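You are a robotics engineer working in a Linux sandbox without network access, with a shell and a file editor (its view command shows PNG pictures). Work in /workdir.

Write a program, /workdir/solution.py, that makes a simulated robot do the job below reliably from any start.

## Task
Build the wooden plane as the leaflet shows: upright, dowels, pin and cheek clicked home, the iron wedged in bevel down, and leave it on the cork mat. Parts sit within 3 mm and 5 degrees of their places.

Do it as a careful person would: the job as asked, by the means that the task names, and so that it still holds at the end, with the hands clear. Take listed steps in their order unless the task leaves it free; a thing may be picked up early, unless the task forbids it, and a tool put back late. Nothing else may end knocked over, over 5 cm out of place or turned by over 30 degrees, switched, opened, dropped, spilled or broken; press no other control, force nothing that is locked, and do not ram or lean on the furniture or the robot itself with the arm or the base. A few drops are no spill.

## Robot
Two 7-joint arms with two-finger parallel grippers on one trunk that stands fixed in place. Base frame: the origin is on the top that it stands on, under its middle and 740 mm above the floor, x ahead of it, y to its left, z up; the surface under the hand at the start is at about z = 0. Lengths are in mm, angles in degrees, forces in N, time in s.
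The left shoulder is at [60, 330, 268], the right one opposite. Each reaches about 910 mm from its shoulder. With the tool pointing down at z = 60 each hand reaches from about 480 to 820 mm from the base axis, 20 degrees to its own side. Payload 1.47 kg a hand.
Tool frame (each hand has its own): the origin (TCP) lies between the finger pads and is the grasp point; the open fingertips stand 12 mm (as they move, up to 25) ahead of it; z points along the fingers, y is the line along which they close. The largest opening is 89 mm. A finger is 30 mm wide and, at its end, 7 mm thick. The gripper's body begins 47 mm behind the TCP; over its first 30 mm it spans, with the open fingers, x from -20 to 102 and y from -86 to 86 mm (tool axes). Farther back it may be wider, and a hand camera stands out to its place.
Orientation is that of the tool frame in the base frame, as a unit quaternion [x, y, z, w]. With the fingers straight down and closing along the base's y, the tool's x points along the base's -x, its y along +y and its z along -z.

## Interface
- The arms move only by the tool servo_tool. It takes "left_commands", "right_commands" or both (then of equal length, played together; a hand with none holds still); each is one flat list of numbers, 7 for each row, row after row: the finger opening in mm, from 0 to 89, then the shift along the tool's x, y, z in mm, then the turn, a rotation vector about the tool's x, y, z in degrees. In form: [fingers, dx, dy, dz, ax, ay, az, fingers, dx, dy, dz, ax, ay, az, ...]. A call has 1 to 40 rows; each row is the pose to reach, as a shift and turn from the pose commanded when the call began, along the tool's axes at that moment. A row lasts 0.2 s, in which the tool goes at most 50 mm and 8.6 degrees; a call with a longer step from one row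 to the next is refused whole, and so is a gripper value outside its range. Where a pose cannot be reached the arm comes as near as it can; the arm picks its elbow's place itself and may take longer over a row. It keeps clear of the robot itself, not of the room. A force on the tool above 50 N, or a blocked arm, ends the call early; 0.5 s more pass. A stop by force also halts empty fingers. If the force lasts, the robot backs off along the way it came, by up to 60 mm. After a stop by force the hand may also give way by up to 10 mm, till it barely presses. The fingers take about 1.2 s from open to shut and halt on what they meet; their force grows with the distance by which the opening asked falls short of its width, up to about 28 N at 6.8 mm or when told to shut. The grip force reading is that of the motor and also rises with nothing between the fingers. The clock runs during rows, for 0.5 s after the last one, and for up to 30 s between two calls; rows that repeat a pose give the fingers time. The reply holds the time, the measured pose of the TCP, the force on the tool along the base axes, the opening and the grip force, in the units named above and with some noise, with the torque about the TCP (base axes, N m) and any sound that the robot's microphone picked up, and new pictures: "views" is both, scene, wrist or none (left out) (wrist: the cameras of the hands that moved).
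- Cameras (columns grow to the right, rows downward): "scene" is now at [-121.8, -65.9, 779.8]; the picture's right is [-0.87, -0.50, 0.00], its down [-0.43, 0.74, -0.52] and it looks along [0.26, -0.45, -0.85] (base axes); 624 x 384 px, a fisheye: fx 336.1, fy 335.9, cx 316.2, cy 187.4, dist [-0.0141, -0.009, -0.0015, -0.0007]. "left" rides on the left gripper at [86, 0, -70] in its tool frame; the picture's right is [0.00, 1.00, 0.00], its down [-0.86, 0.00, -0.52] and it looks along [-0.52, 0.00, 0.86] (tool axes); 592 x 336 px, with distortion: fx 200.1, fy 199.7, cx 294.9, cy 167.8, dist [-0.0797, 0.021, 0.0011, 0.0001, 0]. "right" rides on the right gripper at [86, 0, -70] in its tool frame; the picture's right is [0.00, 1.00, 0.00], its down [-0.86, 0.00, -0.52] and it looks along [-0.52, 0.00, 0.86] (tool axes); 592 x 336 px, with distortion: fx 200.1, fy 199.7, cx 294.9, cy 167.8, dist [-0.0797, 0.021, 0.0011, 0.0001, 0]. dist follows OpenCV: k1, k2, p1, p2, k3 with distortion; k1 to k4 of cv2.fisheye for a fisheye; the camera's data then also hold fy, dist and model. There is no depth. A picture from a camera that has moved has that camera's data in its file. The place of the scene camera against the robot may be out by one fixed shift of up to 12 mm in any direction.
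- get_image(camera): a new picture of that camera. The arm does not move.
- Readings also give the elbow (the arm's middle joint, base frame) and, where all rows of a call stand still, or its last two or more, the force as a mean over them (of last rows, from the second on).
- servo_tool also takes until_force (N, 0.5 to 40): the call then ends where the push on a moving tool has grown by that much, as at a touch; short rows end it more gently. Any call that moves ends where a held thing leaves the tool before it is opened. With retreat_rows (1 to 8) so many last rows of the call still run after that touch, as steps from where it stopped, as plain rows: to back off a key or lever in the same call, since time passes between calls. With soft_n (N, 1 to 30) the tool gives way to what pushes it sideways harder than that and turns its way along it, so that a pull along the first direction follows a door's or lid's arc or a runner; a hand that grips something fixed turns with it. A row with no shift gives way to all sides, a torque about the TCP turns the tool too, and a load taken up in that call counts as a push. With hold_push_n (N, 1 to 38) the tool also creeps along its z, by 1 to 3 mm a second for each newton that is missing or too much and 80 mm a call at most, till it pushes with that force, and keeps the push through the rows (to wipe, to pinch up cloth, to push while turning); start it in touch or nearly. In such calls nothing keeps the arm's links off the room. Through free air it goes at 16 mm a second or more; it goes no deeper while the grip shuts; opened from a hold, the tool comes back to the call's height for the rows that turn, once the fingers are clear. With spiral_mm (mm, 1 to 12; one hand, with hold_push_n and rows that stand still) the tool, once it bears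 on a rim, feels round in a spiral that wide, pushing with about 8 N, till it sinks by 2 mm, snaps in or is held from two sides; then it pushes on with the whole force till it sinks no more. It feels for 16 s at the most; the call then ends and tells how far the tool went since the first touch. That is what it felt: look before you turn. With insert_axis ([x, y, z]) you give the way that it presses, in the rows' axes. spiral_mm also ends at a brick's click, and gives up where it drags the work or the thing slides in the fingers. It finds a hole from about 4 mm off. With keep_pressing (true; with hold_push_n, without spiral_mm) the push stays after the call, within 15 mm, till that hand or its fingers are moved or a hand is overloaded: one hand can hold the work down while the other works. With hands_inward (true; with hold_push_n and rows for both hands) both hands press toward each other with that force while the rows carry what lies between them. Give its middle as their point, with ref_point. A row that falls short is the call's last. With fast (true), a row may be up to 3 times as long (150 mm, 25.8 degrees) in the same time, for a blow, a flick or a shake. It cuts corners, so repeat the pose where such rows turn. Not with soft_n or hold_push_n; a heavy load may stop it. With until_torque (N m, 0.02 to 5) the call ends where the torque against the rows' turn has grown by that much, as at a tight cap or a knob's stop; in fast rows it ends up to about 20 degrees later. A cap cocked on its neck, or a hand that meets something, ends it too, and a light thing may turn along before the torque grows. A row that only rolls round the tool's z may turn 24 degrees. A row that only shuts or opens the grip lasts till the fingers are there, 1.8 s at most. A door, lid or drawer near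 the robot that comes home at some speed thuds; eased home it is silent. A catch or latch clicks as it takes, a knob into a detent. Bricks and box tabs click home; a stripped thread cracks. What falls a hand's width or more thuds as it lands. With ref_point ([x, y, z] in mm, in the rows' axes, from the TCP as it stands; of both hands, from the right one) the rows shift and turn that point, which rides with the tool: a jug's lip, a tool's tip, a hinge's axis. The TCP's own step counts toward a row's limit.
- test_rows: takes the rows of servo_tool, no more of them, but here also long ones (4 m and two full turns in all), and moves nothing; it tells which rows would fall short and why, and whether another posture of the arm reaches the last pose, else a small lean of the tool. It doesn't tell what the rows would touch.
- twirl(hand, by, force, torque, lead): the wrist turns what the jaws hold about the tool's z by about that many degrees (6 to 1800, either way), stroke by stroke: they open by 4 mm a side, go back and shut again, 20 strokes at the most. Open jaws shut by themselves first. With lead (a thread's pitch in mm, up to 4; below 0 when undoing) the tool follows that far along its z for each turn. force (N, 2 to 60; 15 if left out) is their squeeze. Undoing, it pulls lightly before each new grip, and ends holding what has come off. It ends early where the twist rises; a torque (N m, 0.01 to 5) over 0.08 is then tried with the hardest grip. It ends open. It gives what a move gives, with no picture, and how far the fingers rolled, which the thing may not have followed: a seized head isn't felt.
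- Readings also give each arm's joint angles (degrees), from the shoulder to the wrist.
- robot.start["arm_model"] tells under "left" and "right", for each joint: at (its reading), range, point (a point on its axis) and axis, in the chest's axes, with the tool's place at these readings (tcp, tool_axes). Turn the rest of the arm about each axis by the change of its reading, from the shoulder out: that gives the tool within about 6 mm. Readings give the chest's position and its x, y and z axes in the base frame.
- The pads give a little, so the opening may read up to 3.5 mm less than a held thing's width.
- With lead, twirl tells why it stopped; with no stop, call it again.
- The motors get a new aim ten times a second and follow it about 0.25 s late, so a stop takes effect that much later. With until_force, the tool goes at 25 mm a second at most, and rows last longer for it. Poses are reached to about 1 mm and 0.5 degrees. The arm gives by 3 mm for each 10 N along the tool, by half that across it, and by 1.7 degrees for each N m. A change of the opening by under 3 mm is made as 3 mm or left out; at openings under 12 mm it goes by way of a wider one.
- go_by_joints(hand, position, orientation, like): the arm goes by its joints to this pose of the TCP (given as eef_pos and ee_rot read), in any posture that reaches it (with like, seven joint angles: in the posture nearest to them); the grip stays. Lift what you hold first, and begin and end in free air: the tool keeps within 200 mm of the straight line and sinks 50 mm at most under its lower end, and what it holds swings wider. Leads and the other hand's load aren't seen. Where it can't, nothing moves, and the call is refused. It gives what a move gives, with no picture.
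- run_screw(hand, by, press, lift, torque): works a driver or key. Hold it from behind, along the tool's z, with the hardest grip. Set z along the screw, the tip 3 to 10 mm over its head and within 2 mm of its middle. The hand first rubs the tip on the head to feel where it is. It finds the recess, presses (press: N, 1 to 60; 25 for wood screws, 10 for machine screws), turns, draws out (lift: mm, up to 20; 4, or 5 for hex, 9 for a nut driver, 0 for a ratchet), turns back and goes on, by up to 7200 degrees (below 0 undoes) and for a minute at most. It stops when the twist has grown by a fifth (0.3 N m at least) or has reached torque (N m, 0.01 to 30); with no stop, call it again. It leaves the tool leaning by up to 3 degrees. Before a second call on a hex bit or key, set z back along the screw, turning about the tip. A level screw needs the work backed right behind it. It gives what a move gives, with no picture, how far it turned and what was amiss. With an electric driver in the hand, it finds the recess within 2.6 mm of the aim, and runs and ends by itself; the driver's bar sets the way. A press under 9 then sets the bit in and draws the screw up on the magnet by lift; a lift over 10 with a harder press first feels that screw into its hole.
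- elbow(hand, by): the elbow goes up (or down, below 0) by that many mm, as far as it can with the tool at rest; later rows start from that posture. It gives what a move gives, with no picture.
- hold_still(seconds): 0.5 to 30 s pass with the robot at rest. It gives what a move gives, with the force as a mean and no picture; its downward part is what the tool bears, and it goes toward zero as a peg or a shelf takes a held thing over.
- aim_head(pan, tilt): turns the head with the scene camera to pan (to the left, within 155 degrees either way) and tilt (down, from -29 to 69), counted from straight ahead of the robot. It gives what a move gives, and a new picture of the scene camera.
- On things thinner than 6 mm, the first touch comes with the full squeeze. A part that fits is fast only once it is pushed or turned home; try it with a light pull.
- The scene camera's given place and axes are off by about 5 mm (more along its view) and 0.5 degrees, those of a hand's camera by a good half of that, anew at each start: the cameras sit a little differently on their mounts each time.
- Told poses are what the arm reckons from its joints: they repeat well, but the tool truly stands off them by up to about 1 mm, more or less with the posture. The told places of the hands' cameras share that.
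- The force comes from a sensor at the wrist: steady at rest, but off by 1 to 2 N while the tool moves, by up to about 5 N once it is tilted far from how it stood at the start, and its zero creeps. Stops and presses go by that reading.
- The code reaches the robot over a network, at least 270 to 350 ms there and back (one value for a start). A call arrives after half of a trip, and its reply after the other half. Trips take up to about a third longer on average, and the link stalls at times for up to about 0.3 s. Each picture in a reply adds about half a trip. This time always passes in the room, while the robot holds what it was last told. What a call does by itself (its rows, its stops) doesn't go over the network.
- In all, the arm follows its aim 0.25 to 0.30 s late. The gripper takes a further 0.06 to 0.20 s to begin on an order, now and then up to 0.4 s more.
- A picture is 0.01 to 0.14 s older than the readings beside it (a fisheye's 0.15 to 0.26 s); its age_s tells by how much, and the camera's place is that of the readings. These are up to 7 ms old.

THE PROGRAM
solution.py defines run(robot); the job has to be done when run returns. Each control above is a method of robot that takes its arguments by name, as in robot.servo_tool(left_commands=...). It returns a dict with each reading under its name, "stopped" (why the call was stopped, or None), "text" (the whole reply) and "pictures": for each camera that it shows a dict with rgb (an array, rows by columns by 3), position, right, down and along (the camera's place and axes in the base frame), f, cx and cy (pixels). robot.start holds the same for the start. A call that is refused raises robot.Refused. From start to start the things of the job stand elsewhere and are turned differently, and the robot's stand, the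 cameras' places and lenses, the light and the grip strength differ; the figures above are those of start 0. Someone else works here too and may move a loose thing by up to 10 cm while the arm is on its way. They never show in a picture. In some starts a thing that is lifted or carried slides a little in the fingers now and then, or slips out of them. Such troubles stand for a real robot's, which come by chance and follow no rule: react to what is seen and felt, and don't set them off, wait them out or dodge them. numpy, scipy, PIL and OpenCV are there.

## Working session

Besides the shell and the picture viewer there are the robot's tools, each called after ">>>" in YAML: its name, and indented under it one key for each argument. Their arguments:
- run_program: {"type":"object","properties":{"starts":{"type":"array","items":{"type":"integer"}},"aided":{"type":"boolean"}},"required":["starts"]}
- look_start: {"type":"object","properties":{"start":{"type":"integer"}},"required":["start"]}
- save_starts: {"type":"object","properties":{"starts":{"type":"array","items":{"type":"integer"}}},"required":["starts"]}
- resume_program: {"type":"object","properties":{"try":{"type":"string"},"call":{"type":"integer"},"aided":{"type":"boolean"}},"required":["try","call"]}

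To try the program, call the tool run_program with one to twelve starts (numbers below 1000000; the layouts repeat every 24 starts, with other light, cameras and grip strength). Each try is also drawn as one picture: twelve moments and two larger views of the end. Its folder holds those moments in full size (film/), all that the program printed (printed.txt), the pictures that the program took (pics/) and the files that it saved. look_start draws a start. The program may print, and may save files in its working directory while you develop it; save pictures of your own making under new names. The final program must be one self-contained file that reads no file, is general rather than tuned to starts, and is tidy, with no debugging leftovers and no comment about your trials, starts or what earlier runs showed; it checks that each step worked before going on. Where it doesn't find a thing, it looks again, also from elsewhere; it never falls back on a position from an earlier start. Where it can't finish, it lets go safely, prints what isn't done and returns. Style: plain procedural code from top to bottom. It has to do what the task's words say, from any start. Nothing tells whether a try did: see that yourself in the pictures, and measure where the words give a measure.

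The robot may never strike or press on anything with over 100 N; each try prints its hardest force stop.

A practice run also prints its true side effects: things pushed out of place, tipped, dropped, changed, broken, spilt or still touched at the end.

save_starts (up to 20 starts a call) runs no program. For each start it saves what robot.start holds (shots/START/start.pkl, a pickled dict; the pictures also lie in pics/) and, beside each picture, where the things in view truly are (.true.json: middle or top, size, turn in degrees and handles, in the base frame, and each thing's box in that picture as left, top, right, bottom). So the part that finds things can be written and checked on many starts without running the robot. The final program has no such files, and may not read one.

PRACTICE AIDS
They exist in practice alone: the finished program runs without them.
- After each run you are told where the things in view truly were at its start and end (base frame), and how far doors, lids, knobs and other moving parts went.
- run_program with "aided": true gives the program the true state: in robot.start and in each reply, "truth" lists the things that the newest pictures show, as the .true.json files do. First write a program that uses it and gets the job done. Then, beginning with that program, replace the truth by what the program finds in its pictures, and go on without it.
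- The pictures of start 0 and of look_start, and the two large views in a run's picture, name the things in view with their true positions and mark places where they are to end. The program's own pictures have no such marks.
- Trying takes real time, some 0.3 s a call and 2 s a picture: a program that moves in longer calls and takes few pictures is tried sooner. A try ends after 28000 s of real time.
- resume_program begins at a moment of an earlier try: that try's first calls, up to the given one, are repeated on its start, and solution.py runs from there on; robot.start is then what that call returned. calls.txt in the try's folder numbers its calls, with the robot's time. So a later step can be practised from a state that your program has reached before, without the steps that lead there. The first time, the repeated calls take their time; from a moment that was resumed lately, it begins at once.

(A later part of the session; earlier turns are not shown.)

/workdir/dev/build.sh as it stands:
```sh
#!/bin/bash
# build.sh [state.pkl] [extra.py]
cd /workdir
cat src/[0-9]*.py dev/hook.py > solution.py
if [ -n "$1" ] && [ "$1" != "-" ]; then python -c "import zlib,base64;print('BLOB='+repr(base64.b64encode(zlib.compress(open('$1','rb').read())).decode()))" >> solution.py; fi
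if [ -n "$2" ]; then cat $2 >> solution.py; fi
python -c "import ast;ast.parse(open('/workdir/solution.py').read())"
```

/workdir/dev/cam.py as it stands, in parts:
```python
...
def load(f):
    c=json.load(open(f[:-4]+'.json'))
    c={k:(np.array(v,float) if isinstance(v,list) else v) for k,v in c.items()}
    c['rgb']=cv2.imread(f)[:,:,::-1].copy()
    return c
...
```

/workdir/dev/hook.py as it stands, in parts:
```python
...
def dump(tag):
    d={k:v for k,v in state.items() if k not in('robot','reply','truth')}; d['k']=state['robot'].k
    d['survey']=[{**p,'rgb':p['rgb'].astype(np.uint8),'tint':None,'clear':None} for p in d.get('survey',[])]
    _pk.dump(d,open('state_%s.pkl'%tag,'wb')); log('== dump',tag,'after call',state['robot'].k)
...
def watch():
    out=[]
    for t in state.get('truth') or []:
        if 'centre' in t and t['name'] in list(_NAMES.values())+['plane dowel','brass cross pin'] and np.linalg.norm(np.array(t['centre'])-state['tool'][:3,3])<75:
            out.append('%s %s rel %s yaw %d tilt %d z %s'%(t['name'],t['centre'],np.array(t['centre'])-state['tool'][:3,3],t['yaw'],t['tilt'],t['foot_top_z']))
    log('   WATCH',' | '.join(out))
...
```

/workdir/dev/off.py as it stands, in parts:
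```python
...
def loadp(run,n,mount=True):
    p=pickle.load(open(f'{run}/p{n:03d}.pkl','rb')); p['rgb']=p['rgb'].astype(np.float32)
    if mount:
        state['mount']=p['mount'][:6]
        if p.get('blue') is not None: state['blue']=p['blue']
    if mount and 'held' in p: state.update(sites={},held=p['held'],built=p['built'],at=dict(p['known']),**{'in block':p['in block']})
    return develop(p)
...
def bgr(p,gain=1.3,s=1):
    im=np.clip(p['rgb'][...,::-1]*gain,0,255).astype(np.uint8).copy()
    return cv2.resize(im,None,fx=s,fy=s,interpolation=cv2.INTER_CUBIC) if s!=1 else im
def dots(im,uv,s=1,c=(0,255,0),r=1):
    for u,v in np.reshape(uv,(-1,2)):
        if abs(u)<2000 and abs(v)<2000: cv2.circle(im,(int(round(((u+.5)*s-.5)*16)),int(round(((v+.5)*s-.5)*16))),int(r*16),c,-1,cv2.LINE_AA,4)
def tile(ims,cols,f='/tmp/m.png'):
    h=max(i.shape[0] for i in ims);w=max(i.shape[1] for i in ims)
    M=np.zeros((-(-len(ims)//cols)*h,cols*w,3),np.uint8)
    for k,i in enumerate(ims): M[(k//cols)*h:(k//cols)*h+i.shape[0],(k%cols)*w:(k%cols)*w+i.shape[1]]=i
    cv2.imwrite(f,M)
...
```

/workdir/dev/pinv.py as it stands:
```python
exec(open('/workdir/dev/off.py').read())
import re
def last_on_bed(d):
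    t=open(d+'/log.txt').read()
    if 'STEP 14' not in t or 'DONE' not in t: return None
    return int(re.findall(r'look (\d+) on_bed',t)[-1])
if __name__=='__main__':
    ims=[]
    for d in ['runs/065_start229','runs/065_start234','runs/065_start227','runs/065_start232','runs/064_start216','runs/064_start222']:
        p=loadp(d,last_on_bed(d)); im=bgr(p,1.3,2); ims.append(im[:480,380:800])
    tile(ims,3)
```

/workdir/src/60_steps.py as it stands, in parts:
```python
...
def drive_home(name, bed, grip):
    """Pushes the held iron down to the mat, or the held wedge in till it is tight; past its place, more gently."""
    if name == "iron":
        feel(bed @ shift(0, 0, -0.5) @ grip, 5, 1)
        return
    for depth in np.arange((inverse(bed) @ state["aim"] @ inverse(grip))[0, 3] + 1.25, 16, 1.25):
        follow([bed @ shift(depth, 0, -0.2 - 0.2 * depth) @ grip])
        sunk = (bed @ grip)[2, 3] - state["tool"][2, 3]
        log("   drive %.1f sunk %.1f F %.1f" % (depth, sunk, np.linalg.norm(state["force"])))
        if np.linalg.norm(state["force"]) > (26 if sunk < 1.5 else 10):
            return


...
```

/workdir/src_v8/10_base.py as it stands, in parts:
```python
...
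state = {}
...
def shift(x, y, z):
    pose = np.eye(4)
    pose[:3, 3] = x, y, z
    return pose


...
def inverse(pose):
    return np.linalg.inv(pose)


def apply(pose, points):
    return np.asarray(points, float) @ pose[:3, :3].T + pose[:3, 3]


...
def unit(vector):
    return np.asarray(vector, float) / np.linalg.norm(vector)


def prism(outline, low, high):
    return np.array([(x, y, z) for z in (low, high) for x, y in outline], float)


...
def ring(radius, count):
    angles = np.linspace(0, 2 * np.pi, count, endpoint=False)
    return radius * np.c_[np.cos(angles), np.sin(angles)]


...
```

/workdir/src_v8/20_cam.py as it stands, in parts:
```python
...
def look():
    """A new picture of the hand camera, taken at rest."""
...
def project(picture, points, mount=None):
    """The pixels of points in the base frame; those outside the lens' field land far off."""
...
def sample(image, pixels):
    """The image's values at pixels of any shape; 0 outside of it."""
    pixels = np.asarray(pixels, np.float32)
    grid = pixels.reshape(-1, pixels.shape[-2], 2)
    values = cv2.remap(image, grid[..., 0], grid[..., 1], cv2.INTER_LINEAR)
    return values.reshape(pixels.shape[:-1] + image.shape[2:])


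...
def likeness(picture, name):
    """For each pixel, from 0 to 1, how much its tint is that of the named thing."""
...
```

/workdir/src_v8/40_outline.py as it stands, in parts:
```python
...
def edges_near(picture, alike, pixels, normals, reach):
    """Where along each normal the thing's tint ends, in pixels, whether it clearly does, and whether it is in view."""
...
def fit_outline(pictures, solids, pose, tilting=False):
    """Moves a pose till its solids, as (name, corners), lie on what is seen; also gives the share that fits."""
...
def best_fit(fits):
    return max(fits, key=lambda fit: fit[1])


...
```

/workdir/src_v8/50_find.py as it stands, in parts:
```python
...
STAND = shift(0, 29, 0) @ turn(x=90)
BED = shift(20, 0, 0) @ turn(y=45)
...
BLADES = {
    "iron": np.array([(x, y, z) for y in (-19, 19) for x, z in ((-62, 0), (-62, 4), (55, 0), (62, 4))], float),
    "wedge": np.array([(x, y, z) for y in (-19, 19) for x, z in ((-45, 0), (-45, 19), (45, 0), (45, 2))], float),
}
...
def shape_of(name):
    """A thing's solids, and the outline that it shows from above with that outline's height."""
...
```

```bash
cd /workdir && cat > dev/pin2.py <<'E'
exec(open('/workdir/dev/pinv.py').read().split("if __name__")[0])
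def log(*a): pass
def truth_along(d):
    p=pickle.load(open(sorted(glob.glob(d+'/p[0-9]*.pkl'))[-1],'rb'))
    T={x['name']:x for x in p['truth'] or [] if 'centre' in x}
    if 'plane wedge' not in T: return None
    b=(np.array(T['cherry plane cheek']['centre'])+T['walnut plane cheek']['centre'])/2
    w=np.array(T['plane wedge']['centre'])-b
    return -((w[1]-12.85)+(w[2]+30-49.9))/2**.5, b
def pin_shift(p,body):
    xs=np.arange(-14,14.01,0.2)
    toward=unit((apply(inverse(body),p['told'][:3,3])-[6.9,0,35])*[1,0,1]); side=np.cross([0,1,0],toward); side*=np.sign(side[0])
    pts=np.array([6.9,0,35])+xs[:,None,None]*side+np.arange(-14,14.1,2)[None,:,None]*np.array([0,1,0])
    uv=project(p,apply(body,pts))
    return xs,sample(likeness(p,'pin'),uv).mean(1),sample(p['tint'],uv).mean(1),sample(p['clear'],uv).mean(1),side
if __name__=='__main__':
    ims=[]
    for d in ['runs/065_start229','runs/065_start234','runs/065_start227','runs/065_start232','runs/064_start216','runs/064_start222']:
        p=loadp(d,last_on_bed(d)); body=state['at']['upright']
        xs,l,t,c,side=pin_shift(p,body)
        print(d,truth_along(d),body[:3,3],side); print(l[::5]); print(t[::5].T); print(c[::5])
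        im=bgr(p,1.6,4)
        dots(im,project(p,apply(body,[[6.9+s*5*side[0],y,35+s*5*side[2]] for s in(-1,1) for y in (-20,-10,0,10,20)])),4)
        dots(im,project(p,apply(body@BED@shift(-55.7,0,4),BLADES['wedge'])),4,(255,0,0),2)
        ims.append(im[540:1100,980:1400])
    tile(ims,3)
E
python dev/pin2.py
```

```text
runs/065_start229 (np.float64(3.712310601229373), array([ 252.5, -335.5,   31. ])) [ 251.6  -331.48    4.  ] [ 1.   -0.    0.02]
[0.   0.   0.   0.   0.   0.   0.   0.   0.   0.   0.   0.   0.16 0.76 0.93 0.64 0.82 1.   1.   1.   1.   0.97 0.75 0.13 0.   0.   0.   0.   0.  ]
[[1.18 1.18 1.18 1.19 1.18 1.17 1.17 1.17 1.17 1.2  1.26 1.31 1.17 0.89 0.62 0.46 0.42 0.45 0.49 0.5  0.52 0.55 0.64 0.91 1.14 1.13 0.89 0.6  0.48]
 [0.54 0.53 0.53 0.54 0.53 0.51 0.5  0.48 0.46 0.45 0.5  0.7  1.08 1.31 1.06 0.82 0.81 1.01 1.2  1.17 1.1  1.03 1.03 0.91 0.68 0.62 0.61 0.58 0.6 ]]
[1. 1. 1. 1. 1. 1. 1. 1. 1. 1. 1. 1. 1. 1. 1. 1. 1. 1. 1. 1. 1. 1. 1. 1. 1. 1. 1. 1. 1.]
runs/065_start234 (np.float64(2.651650429449552), array([ 253.5, -333.5,   30.5])) [ 253.01 -331.28    4.  ] [ 0.99 -0.    0.17]
[0.   0.   0.   0.   0.   0.   0.   0.   0.   0.   0.62 0.97 0.97 0.96 1.   1.   1.   1.   1.   1.   0.99 0.52 0.06 0.   0.   0.   0.   0.   0.  ]
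[[1.11 1.1  1.1  1.1  1.09 1.09 1.11 1.16 1.22 1.19 0.99 0.71 0.52 0.43 0.41 0.44 0.47 0.49 0.51 0.55 0.62 0.57 0.49 0.45 0.44 0.5  0.6  0.61 0.56]
 [0.5  0.5  0.51 0.51 0.51 0.51 0.54 0.58 0.74 1.08 1.3  1.18 0.94 0.84 0.9  1.06 1.18 1.13 1.03 1.05 1.21 0.93 0.68 0.58 0.55 0.58 0.53 0.47 0.47]]
[1. 1. 1. 1. 1. 1. 1. 1. 1. 1. 1. 1. 1. 1. 1. 1. 1. 1. 1. 1. 1. 1. 1. 1. 1. 1. 1. 1. 1.]
runs/065_start227 (np.float64(-0.8838834764831855), array([ 253.5, -332. ,   31. ])) [ 254.12 -333.22    4.  ] [ 1.   -0.    0.06]
[0.   0.   0.   0.   0.   0.   0.   0.   0.05 0.97 1.   1.   1.   1.   1.   1.   1.   1.   1.   1.   0.9  0.2  0.   0.   0.   0.   0.   0.   0.  ]
[[1.2  1.2  1.21 1.23 1.25 1.28 1.32 1.29 1.06 0.77 0.57 0.47 0.44 0.44 0.47 0.49 0.5  0.52 0.57 0.67 0.76 0.67 0.54 0.48 0.46 0.46 0.47 0.47 0.47]
 [0.56 0.55 0.54 0.52 0.5  0.51 0.6  0.81 1.16 1.24 1.04 0.91 0.89 0.99 1.16 1.23 1.19 1.14 1.15 1.29 1.22 0.89 0.67 0.61 0.6  0.62 0.64 0.65 0.64]]
[1. 1. 1. 1. 1. 1. 1. 1. 1. 1. 1. 1. 1. 1. 1. 1. 1. 1. 1. 1. 1. 1. 1. 1. 1. 1. 1. 1. 1.]
runs/065_start232 (np.float64(-0.17677669529663811), array([ 252.5, -336. ,   30. ])) [ 252.99 -333.47    4.  ] [ 1.   -0.    0.06]
[0.   0.   0.   0.   0.   0.   0.   0.   0.   0.   0.   0.   0.   0.55 0.95 1.   1.   1.   1.   1.   0.92 0.37 0.   0.   0.   0.   0.   0.   0.  ]
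[[1.24 1.22 1.22 1.22 1.23 1.24 1.25 1.26 1.27 1.35 1.41 1.35 1.13 0.86 0.65 0.54 0.49 0.48 0.49 0.51 0.57 0.73 0.84 0.7  0.55 0.51 0.5  0.49 0.47]
 [0.57 0.55 0.54 0.52 0.5  0.47 0.44 0.41 0.41 0.47 0.58 0.8  1.07 1.17 1.16 1.16 1.17 1.15 1.11 1.06 1.01 0.94 0.76 0.63 0.61 0.64 0.66 0.64 0.59]]
[1. 1. 1. 1. 1. 1. 1. 1. 1. 1. 1. 1. 1. 1. 1. 1. 1. 1. 1. 1. 1. 1. 1. 1. 1. 1. 1. 1. 1.]
runs/064_start216 (np.float64(-0.5303300858899118), array([ 253. , -335.5,   30. ])) [ 254.05 -332.9     4.  ] [ 1.   -0.    0.06]
[0.   0.   0.   0.   0.   0.   0.   0.   0.   0.   0.   0.   0.   0.5  0.78 0.74 0.91 0.99 1.   1.   1.   1.   0.82 0.52 0.06 0.   0.   0.   0.  ]
[[1.19 1.2  1.2  1.21 1.2  1.17 1.17 1.17 1.19 1.22 1.24 1.28 1.24 1.02 0.74 0.56 0.47 0.46 0.47 0.48 0.49 0.52 0.57 0.68 0.6  0.47 0.44 0.45 0.46]
 [0.54 0.54 0.53 0.54 0.54 0.52 0.51 0.51 0.51 0.51 0.54 0.69 1.01 1.24 1.12 0.93 0.88 1.01 1.16 1.16 1.1  1.01 0.99 1.02 0.83 0.6  0.57 0.6  0.61]]
[1. 1. 1. 1. 1. 1. 1. 1. 1. 1. 1. 1. 1. 1. 1. 1. 1. 1. 1. 1. 1. 1. 1. 1. 1. 1. 1. 1. 1.]
runs/064_start222 (np.float64(-1.2374368670764593), array([ 251.5, -336.5,   30. ])) [ 252.53 -333.67    4.  ] [ 1.   -0.    0.05]
[0.   0.   0.   0.   0.   0.   0.   0.   0.   0.   0.   0.   0.47 0.93 1.   1.   1.   1.   1.   1.   1.   1.   0.99 0.9  0.34 0.04 0.   0.   0.  ]
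[[1.18 1.17 1.15 1.14 1.14 1.15 1.15 1.15 1.15 1.16 1.21 1.19 0.97 0.67 0.49 0.41 0.38 0.39 0.43 0.49 0.52 0.55 0.58 0.61 0.58 0.51 0.46 0.44 0.44]
 [0.54 0.54 0.52 0.5  0.5  0.51 0.51 0.5  0.48 0.49 0.59 0.87 1.21 1.24 1.03 0.88 0.86 0.96 1.16 1.29 1.21 1.09 1.06 1.05 0.9  0.72 0.63 0.61 0.61]]
[1. 1. 1. 1. 1. 1. 1. 1. 1. 1. 1. 1. 1. 1. 1. 1. 1. 1. 1. 1. 1. 1. 1. 1. 1. 1. 1. 1. 1.]
```

View /tmp/m.png

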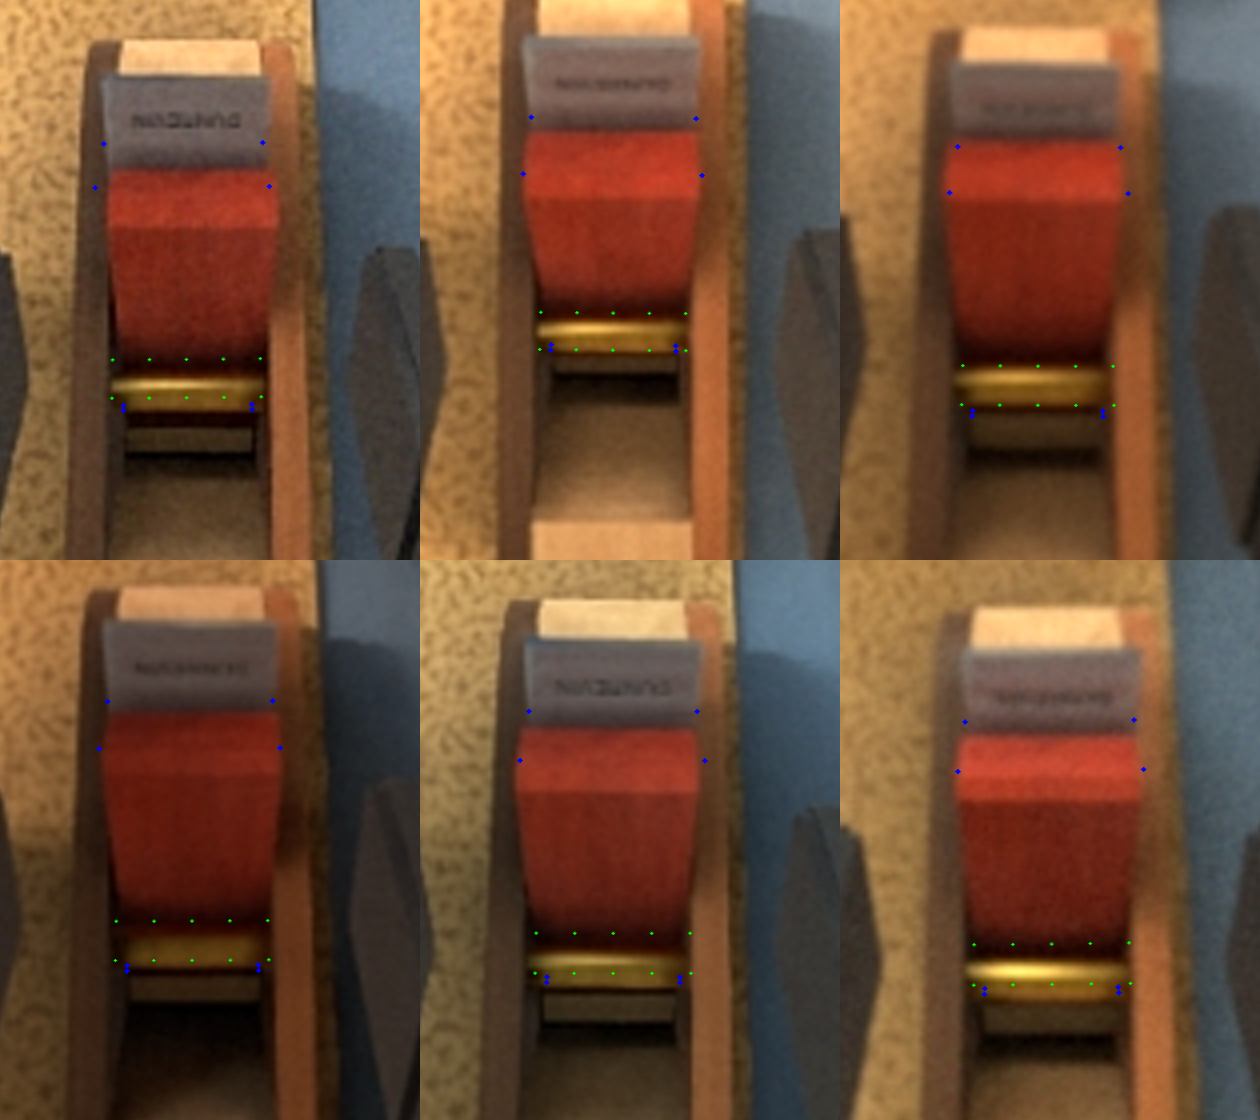

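```bash
cd /workdir && cat > dev/pin3.py <<'E'
exec(open('/workdir/dev/pin2.py').read().split("if __name__")[0])
def line_profile(p,name,pose,steps):
    pts=np.array([[(s,y,0) for y in range(-12,13,2)] for s in steps],float)
    uv=project(p,apply(pose,pts))
    return sample(likeness(p,name),uv).mean(1), sample(p['clear'],uv).mean(1)
def measure(p,body):
    steps=np.arange(-16,16.01,0.2)
    brass,c=line_profile(p,'pin',body@shift(6.9,0,35),steps)
    if brass.max()<0.5: return None
    on=steps[brass>brass.max()/2]
    dx=(on.min()+on.max())/2
    bed=body@shift(dx,0,0)@BED@shift(-55.7,0,4)
    red,c2=line_profile(p,'wedge',bed@shift(-45,0,0),steps)
    return dx,on.max()-on.min(),steps[np.cumsum(0.5-red).argmax()],c.min(),c2.min()
if __name__=='__main__':
    R=[]
    for d in sorted(glob.glob('runs/0[4-6]*_start*')):
        try:
            n=last_on_bed(d)
            if n is None: continue
            ta=truth_along(d)
            if ta is None: continue
            p=loadp(d,n); body=state['at']['upright']
        except Exception as e: continue
        m=measure(p,body)
        if m is None: print(d,'none'); continue
        R.append((ta[0],m[2],m[0],m[1],body[1,3]-ta[1][1]))
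        print(d,'truth %.1f'%ta[0],'meas %.1f'%m[2],'dx %.1f (true %.1f) w %.1f clear %.1f %.1f'%(m[0],R[-1][-1],m[1],m[3],m[4]))
    R=np.array(R); e=R[:,1]-R[:,0]; print(len(R),'bias',e.mean(),'sd',e.std(),'range',e.min(),e.max(), 'sd truth',R[:,0].std(),'sd meas',R[:,1].std())
E
python dev/pin3.py > /tmp/o.txt; tail -1 /tmp/o.txt; sort -k3 -n /tmp/o.txt | awk 'NR%3==0 || $3>0.8'| cut -c6-
```

```text
Traceback (most recent call last):
  File "/workdir/dev/pin3.py", line 1, in <module>
    exec(open('/workdir/dev/pin2.py').read().split("if __name__")[0])
    ~~~~^^^^^^^^^^^^^^^^^^^^^^^^^^^^^^^^^^^^^^^^^^^^^^^^^^^^^^^^^^^^^
  File "<string>", line 1
    exec(open('/workdir/dev/pinv.py').read().split("
                                                   ^
SyntaxError: unterminated string literal (detected at line 1)
```

```bash
cd /workdir && sed -i '1s/.*/exec(open("\/workdir\/dev\/pin2.py").read().rsplit("if __name__",1)[0])/' dev/pin3.py && python dev/pin3.py > /tmp/o.txt; tail -1 /tmp/o.txt; sort -k3 -n /tmp/o.txt | awk 'NR%3==0 || $3>0.8'| cut -c6-
```

```text
98 bias 0.25531444163434497 sd 0.718832667717508 range -1.6696699141101372 2.7767766952965722 sd truth 0.9399740020508254 sd meas 1.1113308357875493
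054_start134 truth -1.6 meas -0.8 dx 2.8 (true 0.4) w 8.8 clear 1.0 1.0
059_start190 truth -1.6 meas -1.8 dx 3.7 (true 2.6) w 10.2 clear 1.0 1.0
058_start174 truth -1.2 meas -0.4 dx 3.2 (true 2.1) w 10.0 clear 1.0 1.0
055_start149 truth -0.9 meas -0.4 dx 3.0 (true 1.7) w 12.0 clear 1.0 1.0
059_start189 truth -0.9 meas -0.6 dx 3.3 (true 2.4) w 10.6 clear 1.0 1.0
064_start215 truth -0.9 meas -1.0 dx 3.0 (true 1.2) w 8.8 clear 1.0 1.0
054_start136 truth -0.5 meas -0.0 dx 3.3 (true 2.4) w 10.2 clear 1.0 1.0
055_start150 truth -0.5 meas 0.2 dx 3.8 (true 3.1) w 9.6 clear 1.0 1.0
058_start177 truth -0.5 meas 0.6 dx 3.8 (true 3.3) w 10.8 clear 1.0 1.0
062_start202 truth -0.5 meas 0.2 dx 2.0 (true 1.6) w 9.6 clear 1.0 1.0
064_start213 truth -0.5 meas -1.4 dx 5.5 (true 3.9) w 9.4 clear 1.0 1.0
051_start0 truth -0.2 meas 0.8 dx 3.8 (true 2.9) w 9.6 clear 1.0 1.0
054_start137 truth -0.2 meas -1.0 dx 4.2 (true 2.9) w 10.4 clear 1.0 1.0
055_start146 truth -0.2 meas -1.0 dx 4.8 (true 3.2) w 11.6 clear 1.0 1.0
057_start157 truth -0.2 meas 0.2 dx 3.0 (true 2.4) w 11.6 clear 1.0 1.0
057_start161 truth -0.2 meas 0.4 dx 3.3 (true 2.2) w 8.6 clear 1.0 1.0
057_start165 truth -0.2 meas -1.0 dx 3.7 (true 2.8) w 10.6 clear 1.0 1.0
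058_start171 truth -0.2 meas -0.2 dx 3.3 (true 2.5) w 7.4 clear 1.0 1.0
058_start175 truth -0.2 meas 0.2 dx 3.0 (true 3.3) w 8.8 clear 1.0 1.0
059_start185 truth -0.2 meas 0.6 dx 2.9 (true 2.8) w 9.0 clear 1.0 1.0
062_start204 truth -0.2 meas -1.4 dx 2.7 (true 1.6) w 10.6 clear 1.0 1.0
062_start212 truth -0.2 meas -1.2 dx 4.1 (true 2.0) w 7.8 clear 1.0 1.0
064_start223 truth -0.2 meas 0.2 dx 2.9 (true 2.2) w 10.6 clear 1.0 1.0
065_start232 truth -0.2 meas 0.2 dx 2.9 (true 2.5) w 7.8 clear 1.0 1.0
055_start147 truth 0.2 meas -0.4 dx 2.7 (true 1.4) w 10.6 clear 1.0 1.0
064_start214 truth 0.2 meas -0.0 dx 4.0 (true 2.5) w 8.0 clear 1.0 1.0
065_start230 truth 0.5 meas 1.2 dx 2.8 (true 2.1) w 10.8 clear 1.0 1.0
054_start135 truth 0.9 meas 1.2 dx 1.9 (true 2.0) w 7.4 clear 1.0 1.0
054_start138 truth 0.9 meas 0.6 dx 2.4 (true 1.2) w 10.8 clear 1.0 1.0
054_start139 truth 0.9 meas 1.0 dx 4.1 (true 3.0) w 7.8 clear 1.0 1.0
057_start160 truth 0.9 meas -0.0 dx 3.5 (true 2.0) w 7.0 clear 1.0 1.0
057_start167 truth 0.9 meas 1.4 dx 3.6 (true 3.6) w 8.0 clear 1.0 1.0
064_start218 truth 0.9 meas 1.6 dx 3.6 (true 3.1) w 9.2 clear 1.0 1.0
064_start221 truth 0.9 meas 1.2 dx 3.6 (true 3.1) w 11.6 clear 1.0 1.0
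065_start231 truth 0.9 meas -0.0 dx 3.9 (true 3.5) w 6.2 clear 1.0 1.0
055_start152 truth 1.2 meas 1.2 dx 2.5 (true 2.0) w 12.2 clear 1.0 1.0
058_start168 truth 1.2 meas 2.4 dx 1.2 (true 1.6) w 8.0 clear 1.0 1.0
059_start187 truth 1.2 meas 1.0 dx 3.0 (true 2.3) w 8.8 clear 1.0 1.0
059_start191 truth 1.2 meas 1.4 dx 2.2 (true 2.0) w 10.4 clear 1.0 1.0
062_start205 truth 1.2 meas 2.2 dx 2.1 (true 1.6) w 9.0 clear 1.0 1.0
062_start210 truth 1.2 meas 0.8 dx 4.8 (true 2.6) w 10.0 clear 1.0 1.0
054_start142 truth 1.9 meas 1.6 dx 2.1 (true 1.8) w 7.8 clear 1.0 1.0
065_start234 truth 2.7 meas 2.6 dx 1.5 (true 2.2) w 11.4 clear 1.0 1.0
059_start186 truth 3.0 meas 3.6 dx 2.7 (true 2.2) w 7.8 clear 1.0 1.0
065_start229 truth 3.7 meas 4.0 dx 3.5 (true 4.0) w 9.8 clear 1.0 1.0
```

```bash
cd /workdir && cat > dev/pin4.py <<'E'
exec(open("/workdir/dev/pin3.py").read().rsplit("if __name__",1)[0])
def butt_fit(p,bed):
    name='wedge'; thick_end, thin_end = (BLADES[name][side * BLADES[name][:, 0] > 0] for side in (-1, 1))
    butt = [(name, np.vstack([thick_end, 0.65 * thick_end + 0.35 * thin_end]))]
    seen, fitting = best_fit(fit_outline([p], butt, bed @ shift(x, 0, 0)) for x in (0, -10))
    return seen
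def edge(p,name,pose,direction,reach=7):
    pts=np.array([(0,y,0) for y in range(-14,15,2)],float)
    uv=project(p,apply(pose,pts)); n=project(p,apply(pose,pts+[direction,0,0]))-uv; s=np.linalg.norm(n,axis=1,keepdims=True)
    off,good,clear=edges_near(p,likeness(p,name),uv,n/s,reach)
    return direction*np.median(off/s[:,0])
R=[];N=[]
for d in sorted(glob.glob('runs/0[5-6]*_start*')):
    try:
        n=last_on_bed(d)
        if n is None: continue
        ta=truth_along(d)
        if ta is None: continue
        p=loadp(d,n); body=state['at']['upright']
    except Exception as e: continue
    W=BED@shift(-55.7,0,4)
    m=measure(p,body)
    b2,f=fit_outline([p],shape_of('upright')[0],body@shift(2.5,0,0))
    pin=[('pin',apply(STAND,prism(ring(5,16),9,49)+[6.9,35,0]))]
    b3,f3=fit_outline([p],pin,body@shift(2.5,0,0))
    b4=body@shift(2.5+edge(p,'pin',body@shift(2.5+6.9-5,0,35),-1),0,0)
    b5=body@shift(2.5+edge(p,'pin',body@shift(2.5+6.9+5,0,35),1),0,0)
    b6=(b4+b5)/2
    row=[ta[0],m[2]]
    for b in (body,body@shift(m[0],0,0),b2,b3,b4,b5,b6):
        row.append((inverse(b@W)@butt_fit(p,b@W))[0,3])
        row.append(edge(p,'wedge',b@W@shift(-45,0,0),-1))
    R.append(row);N.append(d)
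R=np.array(R); e=R[:,1:]-R[:,:1]
for k,nm in enumerate(['prof']+[a+b for a in('none','pinprof','body','pinfit','pinback','pinfront','pinboth') for b in(' buttfit',' buttedge')]): print('%-18s bias %.2f sd %.2f range %.1f %.1f'%(nm,e[:,k].mean(),e[:,k].std(),e[:,k].min()-e[:,k].mean(),e[:,k].max()-e[:,k].mean()))
pickle.dump((N,R),open('/tmp/R.pkl','wb'))
E
python dev/pin4.py
```

```text
prof               bias 0.26 sd 0.72 range -1.9 2.5
none buttfit       bias 3.78 sd 1.08 range -4.3 2.0
none buttedge      bias 3.78 sd 1.07 range -4.2 2.0
pinprof buttfit    bias 0.05 sd 0.69 range -2.0 2.2
pinprof buttedge   bias 0.12 sd 0.67 range -1.8 2.1
body buttfit       bias 2.17 sd 1.45 range -2.7 3.0
body buttedge      bias 2.20 sd 1.43 range -2.5 3.0
pinfit buttfit     bias 0.50 sd 0.64 range -2.5 1.1
pinfit buttedge    bias 0.53 sd 0.67 range -2.8 1.2
pinback buttfit    bias -0.98 sd 0.68 range -1.9 1.5
pinback buttedge   bias -0.90 sd 0.68 range -1.9 1.5
pinfront buttfit   bias 0.99 sd 0.49 range -2.6 1.0
pinfront buttedge  bias 1.04 sd 0.49 range -2.6 1.0
pinboth buttfit    bias -0.00 sd 0.50 range -1.6 1.1
pinboth buttedge   bias 0.07 sd 0.50 range -1.6 1.1
```

```bash
cd /workdir && python - <<'E'
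import pickle,numpy as np
np.set_printoptions(precision=1,suppress=True,linewidth=200)
N,R=pickle.load(open('/tmp/R.pkl','rb'))
a=R[:,13]-1.0; b=R[:,15]
for k in np.argsort(R[:,0]):
    if abs(a[k]-R[k,0])>0.7 or abs(b[k]-R[k,0])>0.8 or R[k,0]>1.1: print(N[k],'truth %.1f front %.1f both %.1f'%(R[k,0],a[k],b[k]))
print(np.sort(a)); print(np.sort(b))
E
```

```text
runs/057_start164 truth -1.2 front -0.4 both -0.9
runs/065_start227 truth -0.9 front -3.4 both -2.4
runs/065_start228 truth -0.5 front 0.2 both 0.4
runs/058_start177 truth -0.5 front 0.1 both 0.5
runs/054_start133 truth -0.5 front -0.0 both 0.4
runs/058_start173 truth -0.2 front -1.0 both -1.5
runs/059_start181 truth -0.2 front 0.5 both 1.0
runs/058_start169 truth -0.2 front 0.4 both 0.7
runs/065_start226 truth -0.2 front 0.6 both 0.5
runs/054_start138 truth 0.9 front 1.8 both 1.4
runs/055_start152 truth 1.2 front 0.7 both 1.0
runs/058_start168 truth 1.2 front 1.3 both 0.7
runs/059_start187 truth 1.2 front 1.0 both 0.8
runs/059_start191 truth 1.2 front 1.2 both 1.5
runs/062_start205 truth 1.2 front 1.7 both 1.1
runs/062_start210 truth 1.2 front 2.3 both 1.6
runs/054_start142 truth 1.9 front 1.6 both 1.3
runs/065_start234 truth 2.7 front 2.6 both 2.3
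runs/059_start186 truth 3.0 front 2.7 both 2.3
runs/065_start229 truth 3.7 front 2.8 both 3.1
[-3.4 -2.  -1.7 -1.5 -1.5 -1.4 -1.4 -1.2 -1.1 -1.1 -1.  -1.  -1.  -0.9 -0.9 -0.9 -0.9 -0.9 -0.9 -0.8 -0.8 -0.7 -0.7 -0.7 -0.7 -0.7 -0.7 -0.7 -0.6 -0.6 -0.6 -0.5 -0.5 -0.4 -0.4 -0.4 -0.4 -0.4 -0.4
 -0.3 -0.3 -0.3 -0.3 -0.3 -0.2 -0.2 -0.2 -0.2 -0.2 -0.2 -0.2 -0.1 -0.1 -0.1 -0.  -0.  -0.  -0.  -0.   0.   0.1  0.1  0.1  0.1  0.1  0.1  0.1  0.2  0.2  0.2  0.2  0.3  0.3  0.4  0.4  0.4  0.5  0.5
  0.5  0.6  0.6  0.6  0.7  0.7  0.8  1.   1.   1.1  1.2  1.3  1.5  1.6  1.7  1.8  2.3  2.6  2.7  2.8]
[-2.4 -1.9 -1.8 -1.6 -1.5 -1.3 -1.3 -1.3 -1.1 -1.1 -1.  -1.  -1.  -1.  -0.9 -0.9 -0.9 -0.9 -0.8 -0.7 -0.7 -0.6 -0.6 -0.6 -0.6 -0.5 -0.5 -0.5 -0.5 -0.5 -0.5 -0.4 -0.4 -0.4 -0.4 -0.4 -0.3 -0.3 -0.3
 -0.3 -0.2 -0.2 -0.2 -0.2 -0.2 -0.2 -0.2 -0.2 -0.1 -0.1 -0.1 -0.1 -0.1 -0.1 -0.1 -0.1 -0.1 -0.   0.   0.1  0.2  0.2  0.3  0.3  0.3  0.4  0.4  0.4  0.4  0.4  0.5  0.5  0.5  0.5  0.5  0.5  0.5  0.5
  0.5  0.5  0.5  0.5  0.7  0.7  0.8  0.9  0.9  1.   1.   1.   1.1  1.3  1.4  1.5  1.6  2.3  2.3  3.1]
```

```bash
cd /workdir && for s in 229 227; do echo == $s; awk '/STEP 13/,/DONE/' runs/065_start$s/log.txt | grep -E 'WATCH|CHECK|drive|feed|STEP|SETBACK' | sed -E 's/rel \[[^]]*\]//g; s/plane dowel[^|]*\|//g' | cut -c1-420; done
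```

```text
== 229
==== STEP 13 put in the iron
344 move<grasp<feed_blade  t636 [295.3, -525.0, 91.6] F [-0.4, -0.2, 0.1] w 53.8 q 30 -52 -72 155 -58 63 -64  
345 feel<grasp<feed_blade {'until_force': 8} t641 [295.6, -525.3, 36.6] F [-0.5, -0.2, 0.1] w 53.8 q 38 -48 -87 156 -68 53 -60  
346 set_fingers<grasp<feed_blade  t643 [295.6, -525.2, 36.7] F [-0.5, -0.1, 0.1] w 37.8 q 37 -48 -87 156 -68 53 -60  
347 move<feed_blade<fit_blade  t645 [296.0, -525.3, 47.0] F [-0.4, -0.1, -1.6] w 37.8 q 36 -49 -84 156 -66 55 -61  
348 move<feed_blade<fit_blade  t647 [295.8, -525.3, 141.9] F [-0.4, -0.1, -1.5] w 37.8 q 27 -55 -62 152 -50 71 -67  
349 travel<feed_blade<fit_blade  t651 [250.2, -231.8, 199.5] F [-0.2, 0.0, -1.9] w 37.8 q 35 -86 -59 172 -18 70 -67  
351 move<feed_blade<fit_blade  t654 [251.1, -231.4, 156.1] F [-0.1, 2.4, 6.6] w 37.8 q 32 -81 -68 176 -24 64 -73  
   look 56 feed_blade<fit_blade
   WATCH thick plane iron [251.0, -252.0, 103.0]  yaw -90 tilt 51 z [54.0, 153.0]
353 feel<feed<feed_blade {'until_force': 5} t656 [251.4, -237.0, 150.6] F [0.1, -1.9, 1.5] w 37.8 q 31 -80 -69 176 -25 64 -75  
354 move<feed<feed_blade  t657 [251.1, -236.7, 150.6] F [0.2, -1.8, 1.6] w 37.8 q 31 -80 -69 176 -25 64 -75  
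355 feel<feed<feed_blade {'until_force': 5} t660 [250.6, -243.3, 143.7] F [-0.6, -1.3, 0.4] w 37.8 q 30 -79 -71 176 -26 65 -77  
   feed [0. 0. 0.] depth 4.5
356 feel<feed_blade<fit_blade {'until_force': 8} t667 [250.9, -275.5, 110.7] F [-0.1, -1.7, 0.8] w 37.8 q 27 -74 -80 174 -33 64 -84  
357 feel<drive_home<fit_blade {'until_force': 5} t672 [251.2, -287.1, 97.3] F [-0.5, -2.0, 1.3] w 37.8 q 28 -72 -84 172 -35 63 -87  
   CHECK iron [ 0.59 -0.73  0.  ] 0.75
   WATCH 
==== STEP 14 drive in the wedge
371 move<grasp<feed_blade  t700 [222.3, -520.0, 95.4] F [-0.4, -0.1, -0.4] w 53.8 q -12 -41 -43 168 -36 50 -91  
372 feel<grasp<feed_blade {'until_force': 8} t705 [222.0, -520.5, 41.0] F [-0.4, -0.1, -0.5] w 53.8 q -9 -25 -51 170 -39 32 -91  
373 set_fingers<grasp<feed_blade  t707 [222.1, -520.6, 41.2] F [-0.4, -0.1, 0.1] w 37.8 q -9 -25 -51 170 -39 32 -91  
374 move<feed_blade<fit_blade  t709 [221.8, -521.1, 50.7] F [-0.5, -0.1, -0.6] w 37.8 q -10 -29 -49 170 -39 35 -91  
375 move<feed_blade<fit_blade  t712 [221.7, -520.8, 146.5] F [-0.3, -0.1, -0.9] w 37.8 q -13 -49 -37 163 -31 62 -92  
376 travel<feed_blade<fit_blade  t715 [250.6, -267.8, 176.6] F [-0.3, -0.1, -0.8] w 37.8 q 13 -61 -45 171 5 69 -101  
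378 move<feed_blade<fit_blade  t718 [252.0, -269.6, 133.1] F [-1.0, -2.4, 3.9] w 37.8 q 14 -55 -51 175 3 61 -107  
379 move<feed_blade<fit_blade  t719 [251.9, -268.5, 132.4] F [0.3, -3.0, 5.0] w 37.8 q 14 -55 -51 175 3 60 -107  
   look 60 feed_blade<fit_blade
   WATCH plane wedge [252.0, -272.0, 92.0]  yaw -90 tilt 48 z [53.0, 132.0]
381 feel<feed<feed_blade {'until_force': 5} t721 [251.3, -273.0, 127.8] F [-0.1, -3.1, 5.9] w 37.8 q 14 -53 -53 175 2 60 -109  
382 move<feed<feed_blade  t722 [251.2, -273.1, 127.6] F [-0.2, -3.4, 5.3] w 37.8 q 14 -53 -53 175 2 60 -109  
383 feel<feed<feed_blade {'until_force': 5} t726 [251.5, -279.3, 121.5] F [-1.6, -4.0, 7.1] w 37.8 q 15 -51 -55 174 1 59 -111  
   feed [0. 0. 0.] depth 4.3
384 feel<feed_blade<fit_blade {'until_force': 8} t730 [252.4, -303.8, 99.5] F [-0.4, -0.4, -0.2] w 37.8 q 17 -44 -62 172 0 57 -118 TOUCH 
385 drive_home<fit_blade  t731 [252.1, -305.7, 99.1] F [-0.4, 0.5, -0.8] w 37.8 q 17 -44 -63 172 0 57 -118  
   drive -14.9 sunk -14.3 F 1.0
386 drive_home<fit_blade  t733 [251.6, -306.5, 98.0] F [-0.5, 0.3, -0.6] w 37.8 q 17 -44 -63 172 0 57 -118  
   drive -13.7 sunk -13.2 F 0.8
387 drive_home<fit_blade  t734 [252.3, -306.9, 97.1] F [-0.4, 0.4, -0.7] w 37.8 q 17 -44 -63 172 0 56 -118  
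   drive -12.4 sunk -12.3 F 0.9
388 drive_home<fit_blade  t735 [251.8, -308.2, 96.0] F [-0.5, 0.4, -0.3] w 37.8 q 17 -43 -64 172 0 56 -119  
   drive -11.2 sunk -11.2 F 0.7
389 drive_home<fit_blade  t736 [252.4, -308.5, 95.3] F [-0.3, 0.4, -0.9] w 37.8 q 18 -43 -64 171 0 56 -119  
   drive -9.9 sunk -10.5 F 1.0
390 drive_home<fit_blade  t738 [251.8, -309.2, 94.5] F [-0.1, 1.1, 0.8] w 37.8 q 18 -43 -64 171 0 56 -119  
   drive -8.7 sunk -9.7 F 1.4
391 drive_home<fit_blade  t739 [251.9, -309.7, 94.0] F [-0.5, 0.3, 2.7] w 37.8 q 18 -43 -65 171 0 56 -119  
   drive -7.4 sunk -9.2 F 2.8
392 drive_home<fit_blade  t740 [251.8, -310.5, 93.3] F [0.2, 2.0, 4.6] w 37.8 q 18 -42 -65 171 0 56 -120  
   drive -6.2 sunk -8.5 F 5.0
393 drive_home<fit_blade  t742 [252.1, -311.0, 92.8] F [-1.3, 1.6, 7.0] w 37.8 q 18 -42 -65 171 0 56 -120  
   drive -4.9 sunk -8.0 F 7.3
394 drive_home<fit_blade  t743 [251.9, -311.7, 92.0] F [-0.6, 3.2, 9.4] w 37.8 q 18 -42 -66 171 0 56 -120  
   drive -3.7 sunk -7.2 F 9.9
395 drive_home<fit_blade  t744 [251.9, -312.2, 91.6] F [-0.4, 3.7, 10.1] w 37.8 q 19 -42 -66 171 0 56 -120  
   drive -2.4 sunk -6.8 F 10.8
396 drive_home<fit_blade  t745 [252.2, -312.7, 91.1] F [-2.5, 4.2, 14.3] w 37.8 q 19 -41 -66 171 0 56 -120  
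   drive -1.2 sunk -6.3 F 15.1
397 drive_home<fit_blade  t746 [252.3, -313.3, 90.5] F [-0.8, 4.5, 15.1] w 37.8 q 19 -41 -66 171 0 56 -121  
   drive 0.1 sunk -5.7 F 15.8
398 drive_home<fit_blade  t748 [252.2, -314.3, 90.2] F [-1.1, 4.9, 18.5] w 37.8 q 19 -41 -67 171 0 56 -121  
   drive 1.3 sunk -5.4 F 19.2
399 drive_home<fit_blade  t749 [252.4, -315.0, 89.8] F [-0.8, 5.6, 19.3] w 37.8 q 19 -41 -67 170 0 56 -121  
   drive 2.6 sunk -5.0 F 20.1
400 drive_home<fit_blade  t750 [252.5, -315.6, 89.1] F [-1.5, 5.1, 21.7] w 37.8 q 20 -41 -67 170 0 56 -122  
   drive 3.8 sunk -4.3 F 22.3
401 drive_home<fit_blade  t752 [252.3, -316.5, 88.6] F [-0.3, 6.5, 22.4] w 37.8 q 20 -41 -68 170 0 56 -122  
   drive 5.1 sunk -3.8 F 23.3
402 drive_home<fit_blade  t753 [252.3, -317.1, 87.8] F [-2.0, 4.8, 23.8] w 37.8 q 20 -40 -68 170 0 55 -122  
   drive 6.3 sunk -3.0 F 24.4
403 drive_home<fit_blade  t754 [252.4, -318.0, 86.7] F [-0.6, 6.8, 24.1] w 37.8 q 20 -40 -69 170 0 55 -123  
   drive 7.6 sunk -1.9 F 25.0
404 drive_home<fit_blade  t755 [252.4, -318.8, 85.3] F [-2.2, 5.1, 24.4] w 37.8 q 21 -40 -69 170 0 55 -123  
   drive 8.8 sunk -0.5 F 25.0
405 drive_home<fit_blade  t757 [252.8, -319.5, 84.6] F [-2.0, 4.7, 24.1] w 37.8 q 21 -39 -70 170 0 55 -123  
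   drive 10.1 sunk 0.2 F 24.6
406 drive_home<fit_blade  t758 [252.9, -320.0, 84.4] F [-2.2, 5.8, 26.6] w 37.8 q 21 -39 -70 169 0 55 -123  
   drive 11.3 sunk 0.4 F 27.3
   CHECK wedge [7.64 1.29 0.  ] 0.77
   WATCH 
== 227
==== STEP 13 put in the iron
337 move<grasp<feed_blade  t694 [257.4, -499.7, 91.6] F [-0.5, -0.2, 0.0] w 54.0 q 33 -96 -72 161 -75 101 -78  
338 feel<grasp<feed_blade {'until_force': 8} t699 [257.3, -500.1, 36.5] F [-0.8, -0.3, 0.0] w 54.0 q 30 -93 -86 163 -87 93 -79  
339 set_fingers<grasp<feed_blade  t701 [257.3, -500.1, 36.6] F [-1.0, 0.0, 0.4] w 38.1 q 29 -93 -86 163 -87 93 -79  
340 move<feed_blade<fit_blade  t703 [257.6, -500.6, 46.8] F [-0.5, -0.2, -1.3] w 38.1 q 30 -93 -83 163 -84 94 -79  
341 move<feed_blade<fit_blade  t706 [257.6, -500.4, 141.6] F [-0.6, 0.0, -1.6] w 38.1 q 35 -92 -62 157 -64 102 -78  
342 travel<feed_blade<fit_blade  t709 [254.3, -233.7, 199.3] F [-0.7, 0.2, -1.4] w 38.1 q 44 -100 -67 170 -33 77 -54  
344 move<feed_blade<fit_blade  t712 [254.2, -234.1, 154.0] F [-0.5, -0.2, -1.4] w 38.1 q 38 -97 -79 174 -42 74 -60  
   look 64 feed_blade<fit_blade
   WATCH thick plane iron [254.0, -256.0, 105.0]  yaw -89 tilt 45 z [60.0, 151.0]
346 feel<feed<feed_blade {'until_force': 5} t714 [254.5, -238.6, 149.6] F [-0.5, 0.2, -1.5] w 38.1 q 37 -97 -81 173 -43 74 -61  
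347 move<feed<feed_blade  t716 [254.6, -238.6, 149.7] F [-0.5, 0.1, -1.7] w 38.1 q 37 -97 -81 173 -43 74 -61  
348 feel<feed<feed_blade {'until_force': 5} t718 [254.6, -241.7, 146.9] F [-0.1, -0.6, -0.1] w 38.1 q 36 -96 -81 173 -43 74 -62 TOUCH 
   feed [0. 0. 0.] depth -0.5
349 move<feed<feed_blade  t720 [255.4, -238.0, 149.6] F [-0.6, -0.1, -1.4] w 38.1 q 37 -96 -80 174 -43 74 -61  
350 feel<feed<feed_blade {'until_force': 5} t722 [256.1, -242.2, 146.9] F [-1.1, 0.8, 0.4] w 38.1 q 36 -96 -81 173 -43 74 -62 TOUCH 
   feed [1.2 0.  0. ] depth -0.2
351 move<feed<feed_blade  t724 [253.6, -238.2, 149.7] F [-0.7, 0.1, -1.6] w 38.1 q 37 -96 -80 174 -42 74 -61  
352 feel<feed<feed_blade {'until_force': 5} t727 [252.9, -244.8, 143.1] F [-0.9, 0.1, -1.6] w 38.1 q 35 -96 -82 173 -43 75 -63  
   feed [-1.2 -0.  -0. ] depth 4.3
353 feel<feed_blade<fit_blade {'until_force': 8} t733 [253.2, -277.0, 110.1] F [-0.8, 0.1, -1.3] w 38.1 q 30 -93 -90 171 -48 77 -71  
354 feel<drive_home<fit_blade {'until_force': 5} t738 [253.5, -288.5, 96.3] F [-0.7, -0.2, -0.9] w 38.1 q 29 -91 -93 170 -50 77 -74  
   CHECK iron [ 2.05 -0.01  0.  ] 0.72
   WATCH 
==== STEP 14 drive in the wedge
368 move<grasp<feed_blade  t768 [189.1, -526.3, 95.5] F [-1.0, -0.1, 0.4] w 54.0 q 0 -68 -63 167 -60 74 -104  
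369 feel<grasp<feed_blade {'until_force': 8} t773 [189.3, -526.1, 41.0] F [-0.7, 0.1, 0.0] w 54.0 q 3 -62 -78 169 -73 65 -101  
370 set_fingers<grasp<feed_blade  t775 [189.3, -526.2, 41.1] F [-0.8, -0.1, 0.6] w 38.1 q 3 -62 -78 169 -73 65 -101  
371 move<feed_blade<fit_blade  t777 [189.3, -526.3, 51.1] F [-1.0, 0.4, -0.3] w 38.1 q 2 -63 -75 169 -70 66 -102  
372 move<feed_blade<fit_blade  t779 [189.0, -526.8, 146.5] F [-1.0, -0.1, -0.4] w 38.1 q 0 -71 -52 163 -49 82 -106  
373 travel<feed_blade<fit_blade  t783 [254.6, -269.8, 177.3] F [-0.5, 0.0, -0.4] w 38.1 q 24 -73 -58 171 -10 69 -86  
375 move<feed_blade<fit_blade  t786 [255.7, -272.3, 133.4] F [-0.3, -3.6, 3.6] w 38.1 q 23 -66 -66 174 -15 62 -92  
376 move<feed_blade<fit_blade  t787 [255.1, -270.0, 131.3] F [0.5, -4.1, 3.5] w 38.1 q 24 -66 -67 174 -16 61 -92  
   look 68 feed_blade<fit_blade
   WATCH plane wedge [255.0, -274.0, 95.0]  yaw -90 tilt 52 z [54.0, 137.0]
378 feel<feed<feed_blade {'until_force': 5} t789 [254.7, -272.7, 127.5] F [-0.8, -2.9, 4.2] w 38.1 q 24 -65 -69 174 -17 61 -93  
379 move<feed<feed_blade  t791 [254.7, -272.8, 127.3] F [-0.7, -2.9, 3.5] w 38.1 q 24 -65 -69 174 -17 61 -93  
380 feel<feed<feed_blade {'until_force': 5} t794 [254.2, -279.2, 120.0] F [-0.2, -2.8, 4.2] w 38.1 q 24 -64 -71 173 -18 61 -95  
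   feed [ 0. -0.  0.] depth 4.2
381 feel<feed_blade<fit_blade {'until_force': 8} t800 [253.6, -309.3, 87.9] F [-0.1, 0.1, 7.0] w 38.1 q 26 -57 -81 170 -22 58 -102  
382 drive_home<fit_blade  t801 [253.7, -309.5, 87.6] F [-1.1, -1.0, 8.7] w 38.1 q 26 -57 -81 170 -22 58 -102  
   drive -2.8 sunk -2.7 F 8.8
383 drive_home<fit_blade  t803 [253.7, -309.9, 87.0] F [-0.3, 0.2, 11.1] w 38.1 q 27 -57 -81 170 -22 58 -103  
   drive -1.5 sunk -2.1 F 11.1
384 drive_home<fit_blade  t804 [253.7, -310.7, 86.3] F [-2.2, 0.5, 15.2] w 38.1 q 27 -57 -82 170 -22 57 -103  
   drive -0.3 sunk -1.4 F 15.4
385 drive_home<fit_blade  t805 [253.8, -311.1, 85.9] F [-2.5, 0.5, 15.8] w 38.1 q 27 -57 -82 170 -22 57 -103  
   drive 1.0 sunk -1.0 F 16.0
386 drive_home<fit_blade  t807 [253.8, -311.7, 85.3] F [1.1, 2.1, 15.4] w 38.1 q 27 -57 -82 170 -22 57 -103  
   drive 2.2 sunk -0.4 F 15.6
387 drive_home<fit_blade  t808 [253.9, -312.0, 84.5] F [-1.1, 2.7, 18.7] w 38.1 q 27 -57 -83 170 -22 57 -104  
   drive 3.5 sunk 0.4 F 18.9
388 drive_home<fit_blade  t809 [254.0, -312.3, 84.3] F [-0.9, 3.5, 20.7] w 38.1 q 27 -57 -83 170 -22 57 -104  
   drive 4.7 sunk 0.6 F 21.0
389 drive_home<fit_blade  t811 [254.0, -312.5, 84.1] F [-1.5, 3.7, 24.5] w 38.1 q 28 -57 -83 170 -22 57 -104  
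   drive 6.0 sunk 0.8 F 24.8
390 drive_home<fit_blade  t812 [253.7, -313.0, 84.0] F [0.0, 6.2, 28.3] w 38.1 q 28 -57 -83 169 -22 57 -104  
   drive 7.2 sunk 0.9 F 29.0
   CHECK wedge [-1.37 -1.41  0.  ] 0.78
   WATCH 
```

```bash
cd /workdir && python - <<'E'
s=open('src/60_steps.py').read()
s=s.replace('''        log("   drive %.1f sunk %.1f F %.1f" % (depth, sunk, np.linalg.norm(state["force"])))
''','''        log("   drive %.1f sunk %.1f F %.1f" % (depth, sunk, np.linalg.norm(state["force"])))
        look(); watch()
''')
open('src/60_steps.py','w').write(s)
E
dev/build.sh
```

```text
(no output)
```

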